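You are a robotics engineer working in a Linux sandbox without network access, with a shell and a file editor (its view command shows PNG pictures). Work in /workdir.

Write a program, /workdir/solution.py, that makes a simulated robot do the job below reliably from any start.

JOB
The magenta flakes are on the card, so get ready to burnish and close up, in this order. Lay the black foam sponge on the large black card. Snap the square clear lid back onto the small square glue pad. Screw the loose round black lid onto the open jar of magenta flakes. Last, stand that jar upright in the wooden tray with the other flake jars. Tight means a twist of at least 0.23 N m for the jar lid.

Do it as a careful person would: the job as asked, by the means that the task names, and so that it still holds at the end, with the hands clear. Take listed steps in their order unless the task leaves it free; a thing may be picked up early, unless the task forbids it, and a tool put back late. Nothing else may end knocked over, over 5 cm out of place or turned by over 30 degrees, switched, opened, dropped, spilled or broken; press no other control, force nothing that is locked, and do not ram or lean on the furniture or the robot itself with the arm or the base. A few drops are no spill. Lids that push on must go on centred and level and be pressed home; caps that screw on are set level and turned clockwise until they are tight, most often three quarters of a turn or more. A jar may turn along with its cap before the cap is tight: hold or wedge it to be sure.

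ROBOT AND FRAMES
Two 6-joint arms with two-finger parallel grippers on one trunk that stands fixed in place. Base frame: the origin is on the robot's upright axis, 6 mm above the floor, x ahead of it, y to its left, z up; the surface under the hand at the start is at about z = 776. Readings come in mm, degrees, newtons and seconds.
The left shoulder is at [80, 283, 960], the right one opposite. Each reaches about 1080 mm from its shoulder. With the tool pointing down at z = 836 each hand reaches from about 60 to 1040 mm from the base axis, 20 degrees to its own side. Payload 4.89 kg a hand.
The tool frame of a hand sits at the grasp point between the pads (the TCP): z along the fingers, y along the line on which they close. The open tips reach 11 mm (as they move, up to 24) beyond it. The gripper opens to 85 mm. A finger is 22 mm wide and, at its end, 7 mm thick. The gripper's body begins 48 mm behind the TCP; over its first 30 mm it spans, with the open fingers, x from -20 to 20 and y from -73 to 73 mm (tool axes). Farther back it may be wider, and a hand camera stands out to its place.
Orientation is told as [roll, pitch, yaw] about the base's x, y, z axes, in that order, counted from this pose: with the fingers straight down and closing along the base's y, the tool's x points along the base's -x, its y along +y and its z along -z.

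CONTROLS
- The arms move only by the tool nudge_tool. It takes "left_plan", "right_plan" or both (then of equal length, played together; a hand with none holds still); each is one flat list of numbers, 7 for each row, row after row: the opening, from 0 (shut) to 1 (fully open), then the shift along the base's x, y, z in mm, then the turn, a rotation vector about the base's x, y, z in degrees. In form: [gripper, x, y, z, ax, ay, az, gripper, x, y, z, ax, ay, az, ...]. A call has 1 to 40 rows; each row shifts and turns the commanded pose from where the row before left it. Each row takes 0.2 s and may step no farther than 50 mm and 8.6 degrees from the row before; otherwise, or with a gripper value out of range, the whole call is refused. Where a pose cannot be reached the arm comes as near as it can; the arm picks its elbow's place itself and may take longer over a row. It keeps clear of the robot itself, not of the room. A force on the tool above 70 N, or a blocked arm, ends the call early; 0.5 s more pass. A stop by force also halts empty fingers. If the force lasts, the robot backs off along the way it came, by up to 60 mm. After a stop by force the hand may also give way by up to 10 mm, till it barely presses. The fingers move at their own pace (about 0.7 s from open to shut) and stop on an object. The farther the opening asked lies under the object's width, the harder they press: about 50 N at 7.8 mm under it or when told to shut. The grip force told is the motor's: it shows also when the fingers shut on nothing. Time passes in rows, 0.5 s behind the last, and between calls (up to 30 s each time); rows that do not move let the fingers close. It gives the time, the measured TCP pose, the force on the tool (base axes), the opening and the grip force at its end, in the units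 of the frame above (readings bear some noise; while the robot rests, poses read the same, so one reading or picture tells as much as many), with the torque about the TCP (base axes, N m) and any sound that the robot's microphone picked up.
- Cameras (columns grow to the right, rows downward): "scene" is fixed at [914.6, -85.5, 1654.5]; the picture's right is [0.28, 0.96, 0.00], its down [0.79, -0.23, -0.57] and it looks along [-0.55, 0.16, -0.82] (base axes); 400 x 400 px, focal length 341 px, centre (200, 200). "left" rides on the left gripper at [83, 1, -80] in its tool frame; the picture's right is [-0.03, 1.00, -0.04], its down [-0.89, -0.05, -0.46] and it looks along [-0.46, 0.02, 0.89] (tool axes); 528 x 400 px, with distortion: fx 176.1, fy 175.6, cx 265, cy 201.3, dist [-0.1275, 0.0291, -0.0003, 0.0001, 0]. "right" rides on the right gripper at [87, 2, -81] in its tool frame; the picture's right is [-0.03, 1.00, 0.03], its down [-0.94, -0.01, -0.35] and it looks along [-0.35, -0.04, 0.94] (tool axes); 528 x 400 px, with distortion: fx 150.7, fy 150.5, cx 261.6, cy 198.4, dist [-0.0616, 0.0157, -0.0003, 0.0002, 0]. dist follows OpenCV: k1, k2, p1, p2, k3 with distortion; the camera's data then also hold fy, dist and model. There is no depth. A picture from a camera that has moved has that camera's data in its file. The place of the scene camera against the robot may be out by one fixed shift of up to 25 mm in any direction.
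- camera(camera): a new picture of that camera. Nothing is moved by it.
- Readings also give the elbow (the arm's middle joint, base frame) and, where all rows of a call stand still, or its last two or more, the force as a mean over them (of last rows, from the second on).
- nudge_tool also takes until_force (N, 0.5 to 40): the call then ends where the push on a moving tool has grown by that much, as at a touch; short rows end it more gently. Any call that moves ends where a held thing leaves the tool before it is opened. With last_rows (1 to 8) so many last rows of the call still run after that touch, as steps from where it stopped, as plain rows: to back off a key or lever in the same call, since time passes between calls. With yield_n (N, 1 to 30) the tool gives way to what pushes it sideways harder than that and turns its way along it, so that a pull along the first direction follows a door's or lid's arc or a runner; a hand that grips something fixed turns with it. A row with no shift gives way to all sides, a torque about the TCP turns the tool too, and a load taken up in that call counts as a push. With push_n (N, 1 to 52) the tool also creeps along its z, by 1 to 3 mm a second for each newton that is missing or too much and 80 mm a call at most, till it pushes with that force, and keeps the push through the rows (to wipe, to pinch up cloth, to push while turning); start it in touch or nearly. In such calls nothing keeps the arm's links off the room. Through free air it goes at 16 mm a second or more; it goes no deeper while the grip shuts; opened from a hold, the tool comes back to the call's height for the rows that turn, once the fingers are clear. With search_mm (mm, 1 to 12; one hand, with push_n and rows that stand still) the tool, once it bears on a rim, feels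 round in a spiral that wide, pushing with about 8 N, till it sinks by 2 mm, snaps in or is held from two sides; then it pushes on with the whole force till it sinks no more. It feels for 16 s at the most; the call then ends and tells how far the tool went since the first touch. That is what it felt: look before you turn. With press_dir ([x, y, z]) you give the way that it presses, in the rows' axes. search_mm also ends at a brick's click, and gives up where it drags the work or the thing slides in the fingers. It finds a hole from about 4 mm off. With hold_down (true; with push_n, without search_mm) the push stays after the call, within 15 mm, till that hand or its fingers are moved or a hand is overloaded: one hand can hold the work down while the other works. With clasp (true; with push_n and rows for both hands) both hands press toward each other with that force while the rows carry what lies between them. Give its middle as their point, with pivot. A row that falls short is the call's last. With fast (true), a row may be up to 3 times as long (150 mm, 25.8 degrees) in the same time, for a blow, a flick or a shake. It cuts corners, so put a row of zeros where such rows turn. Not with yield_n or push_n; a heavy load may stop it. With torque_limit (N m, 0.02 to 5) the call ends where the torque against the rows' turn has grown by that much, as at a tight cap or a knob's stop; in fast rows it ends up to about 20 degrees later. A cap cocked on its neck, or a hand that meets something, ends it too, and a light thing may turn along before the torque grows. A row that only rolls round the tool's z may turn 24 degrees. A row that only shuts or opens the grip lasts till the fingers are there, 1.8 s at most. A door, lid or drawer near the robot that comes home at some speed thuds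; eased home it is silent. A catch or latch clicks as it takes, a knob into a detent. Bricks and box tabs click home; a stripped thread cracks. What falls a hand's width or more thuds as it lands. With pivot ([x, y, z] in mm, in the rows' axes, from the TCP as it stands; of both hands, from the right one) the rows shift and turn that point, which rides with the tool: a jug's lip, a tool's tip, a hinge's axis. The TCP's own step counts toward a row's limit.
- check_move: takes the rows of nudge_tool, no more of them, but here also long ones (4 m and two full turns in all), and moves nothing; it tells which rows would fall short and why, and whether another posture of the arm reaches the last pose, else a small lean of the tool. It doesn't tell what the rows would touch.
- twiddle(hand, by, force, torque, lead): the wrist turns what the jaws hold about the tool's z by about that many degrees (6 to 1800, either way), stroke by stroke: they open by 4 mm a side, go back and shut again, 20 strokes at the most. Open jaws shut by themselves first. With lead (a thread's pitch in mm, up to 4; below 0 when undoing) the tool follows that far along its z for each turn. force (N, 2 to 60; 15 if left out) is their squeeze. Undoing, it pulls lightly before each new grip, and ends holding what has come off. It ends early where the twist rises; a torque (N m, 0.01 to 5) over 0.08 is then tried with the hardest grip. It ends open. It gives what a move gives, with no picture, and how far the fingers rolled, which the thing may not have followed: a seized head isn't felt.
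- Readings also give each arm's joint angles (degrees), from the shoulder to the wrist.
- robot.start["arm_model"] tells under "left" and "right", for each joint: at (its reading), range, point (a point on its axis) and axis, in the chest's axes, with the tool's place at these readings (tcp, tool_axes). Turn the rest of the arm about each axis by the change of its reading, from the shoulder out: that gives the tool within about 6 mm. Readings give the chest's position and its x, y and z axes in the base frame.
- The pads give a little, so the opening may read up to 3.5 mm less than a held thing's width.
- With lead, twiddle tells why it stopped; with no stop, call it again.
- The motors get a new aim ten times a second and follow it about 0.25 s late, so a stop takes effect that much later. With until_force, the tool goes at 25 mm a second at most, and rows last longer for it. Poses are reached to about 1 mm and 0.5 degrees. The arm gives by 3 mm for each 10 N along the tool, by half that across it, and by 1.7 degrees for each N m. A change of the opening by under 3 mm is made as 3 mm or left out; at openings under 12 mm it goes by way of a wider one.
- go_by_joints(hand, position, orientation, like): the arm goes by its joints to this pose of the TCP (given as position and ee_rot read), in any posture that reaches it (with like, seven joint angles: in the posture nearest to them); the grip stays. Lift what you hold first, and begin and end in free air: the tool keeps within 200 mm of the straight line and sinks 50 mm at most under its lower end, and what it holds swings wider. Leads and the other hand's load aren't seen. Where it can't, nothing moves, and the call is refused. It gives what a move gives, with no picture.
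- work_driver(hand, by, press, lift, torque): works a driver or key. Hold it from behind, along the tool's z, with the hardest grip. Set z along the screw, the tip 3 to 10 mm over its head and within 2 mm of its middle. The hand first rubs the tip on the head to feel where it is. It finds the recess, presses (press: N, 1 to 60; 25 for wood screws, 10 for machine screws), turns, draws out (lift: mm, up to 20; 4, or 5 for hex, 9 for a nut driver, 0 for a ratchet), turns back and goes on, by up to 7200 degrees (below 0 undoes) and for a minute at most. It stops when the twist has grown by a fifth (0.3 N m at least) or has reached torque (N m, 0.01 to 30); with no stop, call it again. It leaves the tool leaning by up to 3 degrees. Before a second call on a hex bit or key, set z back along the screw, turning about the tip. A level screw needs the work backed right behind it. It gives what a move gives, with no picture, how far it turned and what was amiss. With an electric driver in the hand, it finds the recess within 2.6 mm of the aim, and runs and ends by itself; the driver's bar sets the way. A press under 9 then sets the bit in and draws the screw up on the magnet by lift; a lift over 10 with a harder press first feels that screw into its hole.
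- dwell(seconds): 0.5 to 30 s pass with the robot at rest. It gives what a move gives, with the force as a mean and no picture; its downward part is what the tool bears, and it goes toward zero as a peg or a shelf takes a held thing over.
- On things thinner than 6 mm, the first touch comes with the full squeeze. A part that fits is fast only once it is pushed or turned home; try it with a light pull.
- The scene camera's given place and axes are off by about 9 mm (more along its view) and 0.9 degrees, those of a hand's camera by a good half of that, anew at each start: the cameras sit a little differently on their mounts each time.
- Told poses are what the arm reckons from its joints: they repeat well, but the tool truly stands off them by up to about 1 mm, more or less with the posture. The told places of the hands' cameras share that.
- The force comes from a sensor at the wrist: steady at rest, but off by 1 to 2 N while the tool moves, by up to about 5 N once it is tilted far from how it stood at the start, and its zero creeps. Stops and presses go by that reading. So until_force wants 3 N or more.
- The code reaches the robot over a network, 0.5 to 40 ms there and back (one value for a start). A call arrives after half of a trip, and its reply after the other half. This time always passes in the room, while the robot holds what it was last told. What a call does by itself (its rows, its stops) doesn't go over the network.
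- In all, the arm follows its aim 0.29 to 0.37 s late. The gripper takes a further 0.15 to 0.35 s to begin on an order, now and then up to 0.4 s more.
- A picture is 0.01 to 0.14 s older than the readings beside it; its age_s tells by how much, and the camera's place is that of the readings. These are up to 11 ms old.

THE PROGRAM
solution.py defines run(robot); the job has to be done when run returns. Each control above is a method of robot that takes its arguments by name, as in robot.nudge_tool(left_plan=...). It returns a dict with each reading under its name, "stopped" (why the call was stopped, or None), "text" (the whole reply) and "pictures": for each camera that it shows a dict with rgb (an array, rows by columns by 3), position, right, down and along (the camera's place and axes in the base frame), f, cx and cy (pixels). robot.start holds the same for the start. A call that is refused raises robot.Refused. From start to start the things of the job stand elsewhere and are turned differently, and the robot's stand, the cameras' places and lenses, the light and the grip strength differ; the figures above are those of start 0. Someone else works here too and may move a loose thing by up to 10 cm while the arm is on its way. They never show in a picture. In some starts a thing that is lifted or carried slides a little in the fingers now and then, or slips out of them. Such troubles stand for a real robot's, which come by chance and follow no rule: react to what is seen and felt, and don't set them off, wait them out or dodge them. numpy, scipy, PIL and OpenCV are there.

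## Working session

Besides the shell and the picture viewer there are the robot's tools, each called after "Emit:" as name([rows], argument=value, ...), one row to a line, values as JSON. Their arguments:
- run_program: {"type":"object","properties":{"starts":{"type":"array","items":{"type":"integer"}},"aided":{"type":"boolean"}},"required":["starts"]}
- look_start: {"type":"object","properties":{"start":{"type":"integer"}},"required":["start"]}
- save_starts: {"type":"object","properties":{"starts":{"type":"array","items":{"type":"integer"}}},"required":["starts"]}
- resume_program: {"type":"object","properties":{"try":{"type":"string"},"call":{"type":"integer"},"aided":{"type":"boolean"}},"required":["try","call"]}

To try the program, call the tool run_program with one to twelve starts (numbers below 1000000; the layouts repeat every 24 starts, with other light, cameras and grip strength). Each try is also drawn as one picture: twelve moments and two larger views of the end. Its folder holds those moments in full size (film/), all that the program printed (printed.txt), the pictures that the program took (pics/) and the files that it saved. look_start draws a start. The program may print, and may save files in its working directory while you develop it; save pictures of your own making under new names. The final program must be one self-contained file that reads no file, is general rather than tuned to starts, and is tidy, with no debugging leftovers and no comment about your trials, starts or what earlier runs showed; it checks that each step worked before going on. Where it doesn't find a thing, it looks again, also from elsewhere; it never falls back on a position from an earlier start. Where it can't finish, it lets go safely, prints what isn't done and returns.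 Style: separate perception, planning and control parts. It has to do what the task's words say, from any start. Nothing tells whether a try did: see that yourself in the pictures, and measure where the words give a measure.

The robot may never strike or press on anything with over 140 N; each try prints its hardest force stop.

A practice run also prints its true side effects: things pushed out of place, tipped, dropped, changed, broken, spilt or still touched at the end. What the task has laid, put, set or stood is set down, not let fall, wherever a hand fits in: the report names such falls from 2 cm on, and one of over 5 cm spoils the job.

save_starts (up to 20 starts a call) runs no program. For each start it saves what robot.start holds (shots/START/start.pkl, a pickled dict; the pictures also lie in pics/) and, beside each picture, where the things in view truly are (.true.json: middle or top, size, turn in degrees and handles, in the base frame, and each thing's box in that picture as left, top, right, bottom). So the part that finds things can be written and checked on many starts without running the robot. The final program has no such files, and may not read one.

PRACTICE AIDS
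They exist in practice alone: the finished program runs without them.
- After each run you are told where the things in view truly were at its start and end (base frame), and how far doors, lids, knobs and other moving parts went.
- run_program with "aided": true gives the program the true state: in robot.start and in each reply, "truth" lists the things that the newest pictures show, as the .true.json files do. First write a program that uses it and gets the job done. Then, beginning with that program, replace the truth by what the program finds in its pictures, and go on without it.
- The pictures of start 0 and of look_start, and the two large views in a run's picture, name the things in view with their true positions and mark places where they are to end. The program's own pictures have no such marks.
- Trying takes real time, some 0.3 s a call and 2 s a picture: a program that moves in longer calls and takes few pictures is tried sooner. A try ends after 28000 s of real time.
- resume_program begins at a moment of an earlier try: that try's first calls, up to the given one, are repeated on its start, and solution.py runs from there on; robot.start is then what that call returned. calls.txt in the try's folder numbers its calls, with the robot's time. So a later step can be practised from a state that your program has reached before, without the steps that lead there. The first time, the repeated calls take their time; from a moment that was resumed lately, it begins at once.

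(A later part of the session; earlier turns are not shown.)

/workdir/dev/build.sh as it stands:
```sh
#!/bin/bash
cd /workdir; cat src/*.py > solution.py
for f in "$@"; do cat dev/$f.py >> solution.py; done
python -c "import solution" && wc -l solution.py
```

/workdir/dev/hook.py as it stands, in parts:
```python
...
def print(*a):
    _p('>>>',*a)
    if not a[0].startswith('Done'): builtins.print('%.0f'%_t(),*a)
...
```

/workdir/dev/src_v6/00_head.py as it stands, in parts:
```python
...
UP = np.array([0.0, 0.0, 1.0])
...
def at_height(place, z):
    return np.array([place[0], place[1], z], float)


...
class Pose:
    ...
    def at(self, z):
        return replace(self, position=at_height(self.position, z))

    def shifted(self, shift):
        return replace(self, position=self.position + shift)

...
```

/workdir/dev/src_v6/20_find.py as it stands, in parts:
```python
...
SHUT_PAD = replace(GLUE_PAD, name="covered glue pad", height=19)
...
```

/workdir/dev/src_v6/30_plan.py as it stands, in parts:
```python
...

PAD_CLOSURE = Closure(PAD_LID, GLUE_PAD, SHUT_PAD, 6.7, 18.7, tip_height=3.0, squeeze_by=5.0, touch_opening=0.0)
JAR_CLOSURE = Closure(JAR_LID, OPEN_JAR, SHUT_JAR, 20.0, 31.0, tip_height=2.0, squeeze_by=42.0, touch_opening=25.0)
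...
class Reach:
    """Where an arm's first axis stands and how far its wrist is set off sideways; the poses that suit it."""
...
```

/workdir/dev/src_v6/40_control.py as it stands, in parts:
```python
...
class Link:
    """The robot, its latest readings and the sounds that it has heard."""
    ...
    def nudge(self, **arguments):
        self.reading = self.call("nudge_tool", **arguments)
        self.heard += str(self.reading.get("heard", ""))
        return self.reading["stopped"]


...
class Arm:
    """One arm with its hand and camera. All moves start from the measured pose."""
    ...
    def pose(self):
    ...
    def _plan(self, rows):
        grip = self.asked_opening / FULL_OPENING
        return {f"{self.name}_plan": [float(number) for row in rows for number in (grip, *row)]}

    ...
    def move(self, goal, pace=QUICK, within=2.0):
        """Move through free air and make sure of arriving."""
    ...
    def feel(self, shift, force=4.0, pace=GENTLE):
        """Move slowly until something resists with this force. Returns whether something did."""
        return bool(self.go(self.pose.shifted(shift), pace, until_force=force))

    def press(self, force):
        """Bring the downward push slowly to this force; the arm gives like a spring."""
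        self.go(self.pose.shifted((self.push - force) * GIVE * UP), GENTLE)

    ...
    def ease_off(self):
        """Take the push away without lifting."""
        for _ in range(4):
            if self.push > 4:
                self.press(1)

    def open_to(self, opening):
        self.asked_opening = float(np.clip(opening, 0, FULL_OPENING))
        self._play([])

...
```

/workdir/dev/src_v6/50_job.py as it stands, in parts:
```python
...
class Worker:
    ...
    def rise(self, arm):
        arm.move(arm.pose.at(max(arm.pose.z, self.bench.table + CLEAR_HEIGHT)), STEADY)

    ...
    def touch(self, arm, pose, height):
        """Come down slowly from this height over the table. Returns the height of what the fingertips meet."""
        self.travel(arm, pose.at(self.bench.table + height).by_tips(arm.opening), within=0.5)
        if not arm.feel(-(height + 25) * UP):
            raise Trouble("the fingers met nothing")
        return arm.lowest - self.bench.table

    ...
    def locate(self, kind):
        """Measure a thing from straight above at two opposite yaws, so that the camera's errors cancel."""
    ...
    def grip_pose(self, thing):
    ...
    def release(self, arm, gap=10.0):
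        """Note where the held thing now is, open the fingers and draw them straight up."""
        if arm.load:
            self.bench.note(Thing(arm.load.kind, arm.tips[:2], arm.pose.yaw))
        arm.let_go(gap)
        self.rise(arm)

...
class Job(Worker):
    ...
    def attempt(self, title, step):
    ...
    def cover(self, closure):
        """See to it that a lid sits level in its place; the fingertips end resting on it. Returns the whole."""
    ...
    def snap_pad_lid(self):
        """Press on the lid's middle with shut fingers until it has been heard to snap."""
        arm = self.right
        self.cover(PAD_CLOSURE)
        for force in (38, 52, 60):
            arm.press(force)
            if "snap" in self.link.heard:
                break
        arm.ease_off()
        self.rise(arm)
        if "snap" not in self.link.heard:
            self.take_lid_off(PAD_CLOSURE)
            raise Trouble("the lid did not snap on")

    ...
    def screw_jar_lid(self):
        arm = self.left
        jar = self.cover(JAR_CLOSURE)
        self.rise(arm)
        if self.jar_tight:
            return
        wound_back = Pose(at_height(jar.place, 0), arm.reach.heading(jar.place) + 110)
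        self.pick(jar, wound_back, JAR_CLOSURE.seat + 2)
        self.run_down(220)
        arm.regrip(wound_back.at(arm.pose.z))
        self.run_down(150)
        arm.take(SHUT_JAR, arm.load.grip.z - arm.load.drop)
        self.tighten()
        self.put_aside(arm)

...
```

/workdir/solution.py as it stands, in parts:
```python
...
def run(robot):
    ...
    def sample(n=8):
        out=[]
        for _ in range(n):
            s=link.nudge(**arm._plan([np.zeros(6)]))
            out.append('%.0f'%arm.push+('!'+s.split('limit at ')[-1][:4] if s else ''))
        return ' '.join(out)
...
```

Emit:
resume_program(try="036_start207", call=154, aided=true)

```text
start 207: the program ran to its end; ended at 537 s after 257 calls; force stops 0; side effects: none; picture: runs/037_start207/film.png
truly, at the start (base frame, mm): burnishing sponge middle [762.0, 290.0, 796.0]; large black card middle [610.0, 5.0, 783.0], its own corners [[497.0, 145.0, 783.0], [506.0, -141.0, 782.0], [722.0, -134.0, 783.0], [713.0, 152.0, 783.0]], 100% lying open; mini stamp pad middle [371.0, -298.0, 787.0], turned -67.0 degrees; wooden jar tray top [338.0, 361.0, 784.0], turned 164.0 degrees; ring stamp middle [583.0, 437.0, 804.0], turned -29.0 degrees; heart stamp middle [635.0, 482.0, 804.0], turned -159.0 degrees; jar lid middle [652.0, 542.0, 803.0], turned -131.0 degrees; soft mop brush middle [529.0, 428.0, 788.0], turned -172.0 degrees; star stamp middle [722.0, 405.0, 804.0], turned -95.0 degrees; jar lid middle [395.0, 373.0, 807.0], turned -163.0 degrees; green flake jar middle [395.0, 373.0, 797.0], turned -163.0 degrees; small dish middle [612.0, 654.0, 794.0], turned -85.0 degrees; paper sheet middle [631.0, 35.0, 782.0], its own corners [[517.0, 169.0, 782.0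], [530.0, -110.0, 782.0], [746.0, -100.0, 782.0], [733.0, 179.0, 782.0]], 100% lying open; paper sheet middle [640.0, 34.0, 782.0], its own corners [[526.0, 168.0, 782.0], [539.0, -111.0, 782.0], [755.0, -100.0, 785.0], [742.0, 178.0, 782.0]], 100% lying open; glue pen middle [561.0, -246.0, 788.0], turned -98.0 degrees; pen cap middle [608.0, -253.0, 788.0], turned -98.0 degrees
truly, at the end (base frame, mm): burnishing sponge middle [611.0, 8.0, 796.0]; large black card middle [610.0, 5.0, 783.0], its own corners [[497.0, 145.0, 783.0], [506.0, -141.0, 782.0], [722.0, -134.0, 783.0], [713.0, 152.0, 783.0]], 100% lying open; mini stamp pad middle [374.0, -300.0, 787.0], turned -67.0 degrees; wooden jar tray top [338.0, 361.0, 784.0], turned 164.0 degrees; pad lid middle [374.0, -300.0, 792.0], turned -67.0 degrees; glue pen middle [561.0, -246.0, 788.0], turned -98.0 degrees; pen cap middle [608.0, -253.0, 788.0], turned -98.0 degrees; jar lid middle [395.0, 373.0, 807.0], turned -163.0 degrees; small dish middle [612.0, 654.0, 794.0], turned -85.0 degrees; ring stamp middle [583.0, 437.0, 804.0], turned -29.0 degrees; soft mop brush middle [529.0, 428.0, 788.0], turned -172.0 degrees; jar lid middle [652.0, 542.0, 803.0], turned -131.0 degrees; jar lid middle [364.0, 6.0, 785.0], turned -93.0 degrees; wooden jar tray middle [338.0, 361.0, 789.0], turned 164.0 degrees; heart stamp middle [635.0, 482.0, 804.0], turned -159.0 degrees; card blank middle [551.0, -549.0, 780.0], its own corners [[477.0, -497.0, 780.0], [477.0, -602.0, 780.0], [625.0, -602.0, 780.0], [625.0, -497.0, 780.0]], 100% lying open
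truly, parts that move: window box lid turns from 0 (shut) to 170 (open) degrees: -0 at the start, -0 to -0 on the way, -0 at the end; box flap turns from 0 (shut) to 150 (open) degrees: 88 at the start, 88 to 88 on the way, 88 at the end; box dust tab turns from 95 (shut) to 0 (open) degrees: 0 at the start, 0 to 0 on the way, 0 at the end
w 0 f 20 z 821.5 w 0.0 sq 77 [-2.7  2.2 17.7]  | 17 18 19 20 14 18 16 19
w 0 f 38 z 821.3 w 0.0 sq 77 [-4.1 -0.7 33.4]  | 33 38 36 35 35 34 34 35
w 0 f 52 z 821.2 w 0.0 sq 77 [-3.2  1.  49.3]  | 49 49 49 49 49 49 49 49
w 6 f 20 z 822.0 w 6.0 sq 0 [-3.   0.1 17.6]  | 17 17 17 17 17 17 17 17
w 6 f 38 z 821.7 w 6.0 sq 1 [-1.1  1.4 34.9]  | 38 38 38 37 38 37 37 37
w 6 f 52 z 821.4 w 6.0 sq 1 [-0.8  0.8 48.5]  | 48 48 48 48 48 48 48 48
w 14 f 20 z 821.9 w 14.0 sq 1 [-3.   0.  18.2]  | 18 18 18 16 13 34 13 20
w 14 f 38 z 821.7 w 14.0 sq 1 [-3.3 -0.6 32. ]  | 32 31 31 31 31 31 31 31
w 14 f 52 z 821.5 w 14.5 sq 4 [-3.4  1.  51.6]  | 52 52 51 51 51 51 51 51
w 24 f 20 z 821.6 w 24.0 sq 1 [-2.8  0.1 17.3]  | 17 17 17 17 17 17 17 17
w 24 f 38 z 821.2 w 24.5 sq 5 [-1.1  1.1 34.6]  | 35 38 38 38 38 37 37 38
w 24 f 52 z 821.3 w 24.8 sq 8 [-0.7  0.6 48.7]  | 49 49 49 49 49 49 49 49
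w 0 f 20 z 821.5 w 0.0 sq 76 [-3.  -0.4 17.2]  | 17 17 17 17 17 17 17 17
w 0 f 38 z 821.4 w 0.0 sq 77 [-2.3  0.6 36.9]  | 37 37 36 37 37 37 36 37
w 0 f 52 z 821.2 w 0.0 sq 76 [-1.7  0.3 48.4]  | 48 48 48 48 48 48 48 48
w 6 f 20 z 821.8 w 6.0 sq 0 [-3.2 -0.1 17.7]  | 18 17 17 17 17 17 17 17
w 6 f 38 z 821.5 w 6.0 sq 0 [-2.7 -1.2 37.6]  | 37 38 38 37 37 37 37 37
w 6 f 52 z 821.7 w 6.0 sq 1 [-1.4  0.5 48.6]  | 48 48 49 48 48 48 48 48
w 14 f 20 z 821.9 w 14.0 sq 1 [-3.3  0.  17.4]  | 22 34 6 32 5 17 6 10
w 14 f 38 z 821.7 w 14.5 sq 3 [-4.9 -1.2 40.6]  | 41 40 40 40 40 40 40 40
w 14 f 52 z 821.5 w 14.5 sq 5 [-1.6  0.  51.2]  | 51 52 51 51 51 51 51 51
w 24 f 20 z 821.6 w 24.0 sq 1 [-1.2 -0.4 16.6]  | 17 17 17 17 17 17 17 17
w 24 f 38 z 821.4 w 24.5 sq 4 [-1.7 -1.6 34.3]  | 34 34 37 37 37 37 37 37
w 24 f 52 z 821.0 w 24.8 sq 7 [-1.2  0.2 48.1]  | 48 48 48 48 48 48 48 48
```

```bash
cd /workdir && cat > dev/press.py <<'EOF'


def run(robot):
    link=Link(robot); arm=Arm.__new__(Arm); arm.link=link; arm.name='right'; arm.load=None; arm.asked_opening=0; arm.reach=Reach(np.array([80.,-283.]),0.0); home=arm.pose
    rng=np.random.default_rng(1)
    def peak(s): return '!'+s.split('limit at ')[-1][:3] if s else ''
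    def pad():
        T=[t for t in robot.camera(camera='right')['truth'] if t['name'] in('mini stamp pad','pad lid')]
        return replace(home,position=at_height(T[0]['centre'],home.z)) if T else home
    res={}
    for rep in range(4):
      for w in (0,6,22):
        arm.move(home.shifted(8*UP)); arm.open_to(w); home=pad()
        for k in range(4):
            arm.move(home.shifted(np.array([*rng.uniform(-1,1,2),4])),within=0.8); arm.feel(-25*UP)
            out=[]
            for f in (38,52):
                arm.press(f); s=link.reading['stopped']; v=[arm.push]
                for _ in range(3):
                    if s: break
                    s=link.nudge(**arm._plan([np.zeros(6)])); v.append(arm.push)
                out.append(peak(s) or '%.0f'%np.ptp(v))
                if s: break
            res.setdefault(w,[]).append('/'.join(out))
            arm.ease_off()
    for w in res: print(w,' '.join(res[w]))
    arm.move(home.shifted(30*UP))
EOF
dev/build.sh press; grep -n " 25[3-7]\.[0-9] s" runs/034_start79/calls.txt
```

```text
1510 solution.py
153:153 254.9 s nudge_tool
154:154 257.1 s nudge_tool
```

Emit:
resume_program(try="036_start207", call=154, aided=true)

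```text
start 207: the program ran to its end; ended at 1057 s after 608 calls; force stops 9, the hardest at 120 N; side effects: none; picture: runs/038_start207/film.png
truly, at the start (base frame, mm): burnishing sponge middle [762.0, 290.0, 796.0]; large black card middle [610.0, 5.0, 783.0], its own corners [[497.0, 145.0, 783.0], [506.0, -141.0, 782.0], [722.0, -134.0, 783.0], [713.0, 152.0, 783.0]], 100% lying open; mini stamp pad middle [371.0, -298.0, 787.0], turned -67.0 degrees; wooden jar tray top [338.0, 361.0, 784.0], turned 164.0 degrees; ring stamp middle [583.0, 437.0, 804.0], turned -29.0 degrees; heart stamp middle [635.0, 482.0, 804.0], turned -159.0 degrees; jar lid middle [652.0, 542.0, 803.0], turned -131.0 degrees; soft mop brush middle [529.0, 428.0, 788.0], turned -172.0 degrees; star stamp middle [722.0, 405.0, 804.0], turned -95.0 degrees; jar lid middle [395.0, 373.0, 807.0], turned -163.0 degrees; green flake jar middle [395.0, 373.0, 797.0], turned -163.0 degrees; small dish middle [612.0, 654.0, 794.0], turned -85.0 degrees; paper sheet middle [631.0, 35.0, 782.0], its own corners [[517.0, 169.0, 782.0], [530.0, -110.0, 782.0], [746.0, -100.0, 782.0], [733.0, 179.0, 782.0]], 100% lying open; paper sheet middle [640.0, 34.0, 782.0], its own corners [[526.0, 168.0, 782.0], [539.0, -111.0, 782.0], [755.0, -100.0, 785.0], [742.0, 178.0, 782.0]], 100% lying open; glue pen middle [561.0, -246.0, 788.0], turned -98.0 degrees; pen cap middle [608.0, -253.0, 788.0], turned -98.0 degrees
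truly, at the end (base frame, mm): burnishing sponge middle [611.0, 8.0, 796.0]; large black card middle [610.0, 5.0, 783.0], its own corners [[497.0, 145.0, 783.0], [506.0, -141.0, 782.0], [722.0, -134.0, 783.0], [713.0, 152.0, 783.0]], 100% lying open; mini stamp pad middle [394.0, -299.0, 787.0], turned -67.0 degrees; magenta flake jar middle [244.0, 213.0, 793.0], turned 140.0 degrees; wooden jar tray top [338.0, 361.0, 784.0], turned 164.0 degrees; pad lid middle [394.0, -299.0, 792.0], turned -67.0 degrees; glue pen middle [561.0, -246.0, 788.0], turned -98.0 degrees; pen cap middle [608.0, -253.0, 788.0], turned -98.0 degrees; jar lid middle [395.0, 373.0, 807.0], turned -163.0 degrees; small dish middle [612.0, 654.0, 794.0], turned -85.0 degrees; ring stamp middle [583.0, 437.0, 804.0], turned -29.0 degrees; soft mop brush middle [529.0, 428.0, 788.0], turned -172.0 degrees; card blank middle [551.0, -549.0, 780.0], its own corners [[477.0, -497.0, 780.0], [477.0, -602.0, 780.0], [625.0, -602.0, 780.0], [625.0, -497.0, 780.0]], 100% lying open; jar lid middle [652.0, 542.0, 803.0], turned -131.0 degrees; wooden jar tray middle [338.0, 361.0, 789.0], turned 164.0 degrees; heart stamp middle [635.0, 482.0, 804.0], turned -159.0 degrees
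0 4/1 1/0 !76  !120 !70  !70  1/0 1/1 3/4 !70  1/0 5/0 27/18 1/1 18/0 1/1
6 0/0 0/0 1/1 10/0 21/2 0/0 0/1 !70  9/0 0/0 5/0 1/0 0/1 27/0 !74  1/1
22 7/1 1/1 5/0 4/1 7/1 1/0 14/1 22/0 1/0 1/0 0/0 0/0 1/1 1/0 1/0 18/1
```

```bash
cd /workdir && sed -i 's/for w in (0,6,22)/for w in (0,18,24)/' dev/press.py && dev/build.sh press
```

```text
1510 solution.py
```

Emit:
resume_program(try="034_start79", call=153, aided=true)

```text
start 79: the program crashed; ended at 408 s after 123 calls; force stops 1, the hardest at 70 N; side effects: the hand isn't clear of glue pad; picture: runs/039_start79/film.png
truly, at the start (base frame, mm): burnishing sponge middle [755.0, 283.0, 799.0]; large black card middle [633.0, -16.0, 786.0], its own corners [[507.0, 110.0, 786.0], [546.0, -173.0, 786.0], [760.0, -143.0, 787.0], [721.0, 140.0, 787.0]], 100% lying open; mini stamp pad middle [461.0, -354.0, 791.0], turned -133.0 degrees; wooden jar tray top [335.0, 224.0, 788.0], turned 158.0 degrees; pen cap middle [660.0, -274.0, 792.0], turned -91.0 degrees; glue pen middle [612.0, -271.0, 792.0], turned -91.0 degrees; ring stamp middle [613.0, 375.0, 808.0], turned -33.0 degrees; star stamp middle [698.0, 367.0, 808.0], turned -57.0 degrees; soft mop brush middle [509.0, 395.0, 791.0], turned -166.0 degrees; small non-stick sheet middle [822.0, -286.0, 786.0], its own corners [[855.0, -196.0, 786.0], [727.0, -274.0, 786.0], [789.0, -376.0, 786.0], [918.0, -298.0, 786.0]], 100% lying open; blister tray middle [748.0, 280.0, 795.0], turned -75.0 degrees; jar lid middle [394.0, 230.0, 811.0], turned -169.0 degrees; heart stamp middle [683.0, 449.0, 808.0], turned -122.0 degrees; green flake jar middle [394.0, 230.0, 801.0], turned -169.0 degrees; pad lid middle [396.0, -294.0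, 790.0], turned -63.0 degrees; jar lid middle [374.0, 180.0, 811.0], turned 116.0 degrees
truly, at the end (base frame, mm): burnishing sponge middle [636.0, -17.0, 799.0]; large black card middle [633.0, -16.0, 786.0], its own corners [[507.0, 110.0, 786.0], [546.0, -173.0, 786.0], [760.0, -143.0, 787.0], [721.0, 140.0, 787.0]], 100% lying open; mini stamp pad middle [466.0, -354.0, 791.0], turned -133.0 degrees; wooden jar tray top [335.0, 224.0, 788.0], turned 158.0 degrees; pad lid middle [466.0, -354.0, 796.0], turned -133.0 degrees; glue pen middle [612.0, -271.0, 792.0], turned -91.0 degrees; pen cap middle [660.0, -274.0, 792.0], turned -91.0 degrees; small dish middle [564.0, 630.0, 798.0], turned -69.0 degrees; jar lid middle [604.0, 540.0, 807.0], turned -100.0 degrees; kitchen scale tare button middle [538.0, 753.0, 803.0], slid to -0.0 (shut 0.0, open 2.0); card blank middle [635.0, -574.0, 784.0], its own corners [[556.0, -530.0, 784.0], [567.0, -634.0, 784.0], [714.0, -618.0, 784.0], [703.0, -514.0, 784.0]], 100% lying open; soft mop brush middle [509.0, 395.0, 791.0], turned -166.0 degrees; jar lid middle [389.0, -42.0, 789.0], turned -87.0 degrees; dial middle [676.0, 719.0, 831.0], turned to 0.0 degrees (shut 0.0, open 355.0); kitchen timer middle [676.0, 719.0, 801.0], turned -76.0 degrees; ring stamp middle [613.0, 375.0, 808.0], turned -33.0 degrees
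truly, parts that move: window box lid turns from 0 (shut) to 170 (open) degrees: -0 at the start, -0 to -0 on the way, -0 at the end; box dust tab turns from 95 (shut) to 0 (open) degrees: 0 at the start, 0 to 0 on the way, 0 at the end; box flap turns from 0 (shut) to 150 (open) degrees: 88 at the start, 88 to 88 on the way, 88 at the end; kitchen scale tare button slides from 0 (shut) to 2 (open) mm: -0 at the start, -0 to -0 on the way, -0 at the end; dial turns from 0 (shut) to 355 (open) degrees: 0 at the start, 0 to 0 on the way, 0 at the end; heat tool switch slides from 0 (shut) to 14 (open) mm: 0 at the start, 0 to 0 on the way, 0 at the end
Traceback (most recent call last):
  File "solution.py", line 1498, in run
    arm.move(home.shifted(np.array([*rng.uniform(-1,1,2),4])),within=0.8); arm.feel(-25*UP)
    ~~~~~~~~^^^^^^^^^^^^^^^^^^^^^^^^^^^^^^^^^^^^^^^^^^^^^^^^^^^^^^^^^^^^^
  File "solution.py", line 936, in move
    raise Trouble(f"the {self.name} hand did not get to its place")
<run_path>.Trouble: the right hand did not get to its place
```

```bash
cd /workdir && python - <<'EOF'
s=open('dev/press.py').read()
s=s.replace("            arm.ease_off()\n","""            arm.ease_off()
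            try: arm.move(arm.pose.at(home.z+4))
            except Trouble: res[w].append('(up%s)'%peak(link.reading['stopped']))
""")
open('dev/press.py','w').write(s)
EOF
dev/build.sh press
```

```text
1512 solution.py
```

Emit:
resume_program(try="034_start79", call=153, aided=true)

```text
start 79: the program ran to its end; ended at 1128 s after 697 calls; force stops 0; side effects: none; picture: runs/040_start79/film.png
truly, at the start (base frame, mm): burnishing sponge middle [755.0, 283.0, 799.0]; large black card middle [633.0, -16.0, 786.0], its own corners [[507.0, 110.0, 786.0], [546.0, -173.0, 786.0], [760.0, -143.0, 787.0], [721.0, 140.0, 787.0]], 100% lying open; mini stamp pad middle [461.0, -354.0, 791.0], turned -133.0 degrees; wooden jar tray top [335.0, 224.0, 788.0], turned 158.0 degrees; pen cap middle [660.0, -274.0, 792.0], turned -91.0 degrees; glue pen middle [612.0, -271.0, 792.0], turned -91.0 degrees; ring stamp middle [613.0, 375.0, 808.0], turned -33.0 degrees; star stamp middle [698.0, 367.0, 808.0], turned -57.0 degrees; soft mop brush middle [509.0, 395.0, 791.0], turned -166.0 degrees; small non-stick sheet middle [822.0, -286.0, 786.0], its own corners [[855.0, -196.0, 786.0], [727.0, -274.0, 786.0], [789.0, -376.0, 786.0], [918.0, -298.0, 786.0]], 100% lying open; blister tray middle [748.0, 280.0, 795.0], turned -75.0 degrees; jar lid middle [394.0, 230.0, 811.0], turned -169.0 degrees; heart stamp middle [683.0, 449.0, 808.0], turned -122.0 degrees; green flake jar middle [394.0, 230.0, 801.0], turned -169.0 degrees; pad lid middle [396.0, -294.0, 790.0], turned -63.0 degrees; jar lid middle [374.0, 180.0, 811.0], turned 116.0 degrees
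truly, at the end (base frame, mm): burnishing sponge middle [636.0, -17.0, 799.0]; large black card middle [633.0, -16.0, 786.0], its own corners [[507.0, 110.0, 786.0], [546.0, -173.0, 786.0], [760.0, -143.0, 787.0], [721.0, 140.0, 787.0]], 100% lying open; mini stamp pad middle [469.0, -359.0, 791.0], turned -132.0 degrees; wooden jar tray top [335.0, 224.0, 788.0], turned 158.0 degrees; pad lid middle [469.0, -359.0, 796.0], turned -132.0 degrees; glue pen middle [612.0, -271.0, 792.0], turned -91.0 degrees; pen cap middle [660.0, -274.0, 792.0], turned -91.0 degrees; small dish middle [564.0, 630.0, 798.0], turned -69.0 degrees; jar lid middle [604.0, 540.0, 807.0], turned -100.0 degrees; card blank middle [635.0, -574.0, 784.0], its own corners [[556.0, -530.0, 784.0], [567.0, -634.0, 784.0], [714.0, -618.0, 784.0], [703.0, -514.0, 784.0]], 100% lying open; soft mop brush middle [509.0, 395.0, 791.0], turned -166.0 degrees; jar lid middle [389.0, -42.0, 789.0], turned -87.0 degrees; dial middle [676.0, 719.0, 831.0], turned to 0.0 degrees (shut 0.0, open 355.0); kitchen timer middle [676.0, 719.0, 801.0], turned -76.0 degrees; ring stamp middle [613.0, 375.0, 808.0], turned -33.0 degrees; kitchen scale middle [595.0, 837.0, 793.0], turned -67.0 degrees
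truly, parts that move: dial turns from 0 (shut) to 355 (open) degrees: 0 at the start, 0 to 0 on the way, 0 at the end
0 1/1 2/1 3/1 2/0 0/0 3/1 1/1 0/1 2/0 28/27 0/1 3/1 1/1 2/1 1/1 1/2
18 0/1 0/0 8/1 8/1 1/0 0/0 0/0 5/1 1/3 8/1 0/0 0/0 11/1 0/1 0/0 3/0
24 0/0 (up!sto) 2/0 1/0 0/0 2/0 0/1 (up!sto) 1/0 2/1 12/0 5/2 (up!sto) 3/0 (up!sto) 0/1 (up!sto) 0/0 (up!sto) 0/0 (up!sto) 1/1 (up!sto) 1/1 (up!sto)
```

```bash
cd /workdir && sed -i 's/for w in (0,18,24)/for w in (16,18,20)/; s/peak(link.reading\[.stopped.\]))/str(link.reading["stopped"])[:90])/' dev/press.py && dev/build.sh press
```

```text
1512 solution.py
```

Emit:
resume_program(try="036_start207", call=154, aided=true)

```text
start 207: the program ran to its end; ended at 1130 s after 664 calls; force stops 5, the hardest at 75 N; side effects: none; picture: runs/041_start207/film.png
truly, at the start (base frame, mm): burnishing sponge middle [762.0, 290.0, 796.0]; large black card middle [610.0, 5.0, 783.0], its own corners [[497.0, 145.0, 783.0], [506.0, -141.0, 782.0], [722.0, -134.0, 783.0], [713.0, 152.0, 783.0]], 100% lying open; mini stamp pad middle [371.0, -298.0, 787.0], turned -67.0 degrees; wooden jar tray top [338.0, 361.0, 784.0], turned 164.0 degrees; ring stamp middle [583.0, 437.0, 804.0], turned -29.0 degrees; heart stamp middle [635.0, 482.0, 804.0], turned -159.0 degrees; jar lid middle [652.0, 542.0, 803.0], turned -131.0 degrees; soft mop brush middle [529.0, 428.0, 788.0], turned -172.0 degrees; star stamp middle [722.0, 405.0, 804.0], turned -95.0 degrees; jar lid middle [395.0, 373.0, 807.0], turned -163.0 degrees; green flake jar middle [395.0, 373.0, 797.0], turned -163.0 degrees; small dish middle [612.0, 654.0, 794.0], turned -85.0 degrees; paper sheet middle [631.0, 35.0,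 782.0], its own corners [[517.0, 169.0, 782.0], [530.0, -110.0, 782.0], [746.0, -100.0, 782.0], [733.0, 179.0, 782.0]], 100% lying open; paper sheet middle [640.0, 34.0, 782.0], its own corners [[526.0, 168.0, 782.0], [539.0, -111.0, 782.0], [755.0, -100.0, 785.0], [742.0, 178.0, 782.0]], 100% lying open; glue pen middle [561.0, -246.0, 788.0], turned -98.0 degrees; pen cap middle [608.0, -253.0, 788.0], turned -98.0 degrees
truly, at the end (base frame, mm): burnishing sponge middle [611.0, 8.0, 796.0]; large black card middle [610.0, 5.0, 783.0], its own corners [[497.0, 145.0, 783.0], [506.0, -141.0, 782.0], [722.0, -134.0, 783.0], [713.0, 152.0, 783.0]], 100% lying open; mini stamp pad middle [396.0, -290.0, 787.0], turned -67.0 degrees; magenta flake jar middle [244.0, 213.0, 793.0], turned 140.0 degrees; wooden jar tray top [338.0, 361.0, 784.0], turned 164.0 degrees; pad lid middle [396.0, -290.0, 792.0], turned -67.0 degrees; glue pen middle [561.0, -246.0, 788.0], turned -98.0 degrees; pen cap middle [608.0, -253.0, 788.0], turned -98.0 degrees; jar lid middle [395.0, 373.0, 807.0], turned -163.0 degrees; small dish middle [612.0, 654.0, 794.0], turned -85.0 degrees; ring stamp middle [583.0, 437.0, 804.0], turned -29.0 degrees; soft mop brush middle [529.0, 428.0, 788.0], turned -172.0 degrees; jar lid middle [364.0, 6.0, 785.0], turned -93.0 degrees; jar lid middle [652.0, 542.0, 803.0], turned -131.0 degrees; card blank middle [551.0, -549.0, 780.0], its own corners [[477.0, -497.0, 780.0], [477.0, -602.0, 780.0], [625.0, -602.0, 780.0], [625.0, -497.0, 780.0]], 100% lying open; wooden jar tray middle [338.0, 361.0, 789.0], turned 164.0 degrees
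16 19/!75  3/0 !70  0/0 1/1 5/0 1/0 1/1 1/1 0/0 1/0 0/0 1/1 1/0 4/0 15/3
18 1/1 (upstopped in row 3 (right hand): the held thing left the tool; the commanded pose is now the) 1/0 (upstopped in row 3 (right hand): the held thing left the tool; the commanded pose is now the) 1/0 0/2 8/1 16/0 0/0 1/0 1/0 (upstopped in row 3 (right hand): the held thing left the tool; the commanded pose is now the) 1/!74  1/0 1/1 28/1 !70  6/0 0/0
20 0/2 0/1 (upstopped in row 3 (right hand): the held thing left the tool; the commanded pose is now the) 0/1 (upstopped in row 3 (right hand): the held thing left the tool; the commanded pose is now the) 14/1 (upstopped in row 3 (right hand): the held thing left the tool; the commanded pose is now the) 4/0 3/0 0/1 0/0 8/0 15/0 15/0 0/0 0/!74  1/0 (upstopped in row 3 (right hand): the held thing left the tool; the commanded pose is now the) 0/0 (upstopped in row 3 (right hand): the held thing left the tool; the commanded pose is now the) 1/0
```

```bash
cd /workdir && python - <<'EOF'
import sys; sys.path.insert(0,'dev'); from sub import sub
sub('src/30_plan.py',[("squeeze_by=5.0, touch_opening=0.0)","squeeze_by=5.0, touch_opening=20.0)")])
sub('src/50_job.py',[
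('''        """Press on the lid's middle with shut fingers until it has been heard to snap."""''',
 '''        """Press on both sides of the lid, harder step by step, until it has been heard to snap."""'''),
("for force in (38, 52, 60):","for force in (20, 32, 44, 54, 62):"),
("""        arm.ease_off()
        self.rise(arm)
        if "snap" not""","""        arm.ease_off()
        self.release(arm)
        if "snap" not"""),
("""        jar = self.cover(JAR_CLOSURE)
        self.rise(arm)
""","""        jar = self.cover(JAR_CLOSURE)
        self.release(arm)
"""),
])
EOF
cat > dev/probe.py <<'EOF'


def _main(job):
    job.attempt('look',job.get_bearings)
    ok=job.attempt('snap',job.snap_pad_lid)
    if ok:
        w,_=job.locate(SHUT_PAD); job.right.open_to(20); job.touch(job.right,job.grip_pose(w),38.7); job.release(job.right)
    builtins.print('OK' if ok else 'FAILED',[l.split()[-1] for l in _OUT if any(k in l for k in('lower_load','38.70'))],[l.split()[3]+':'+l.split('F[')[1].split(']')[0].split()[-1]+('S' if 'snap' in l else '') for l in _OUT if ' press ' in l and l.split()[3]!='1'])
EOF
dev/build.sh hook probe
```

```text
1568 solution.py
```

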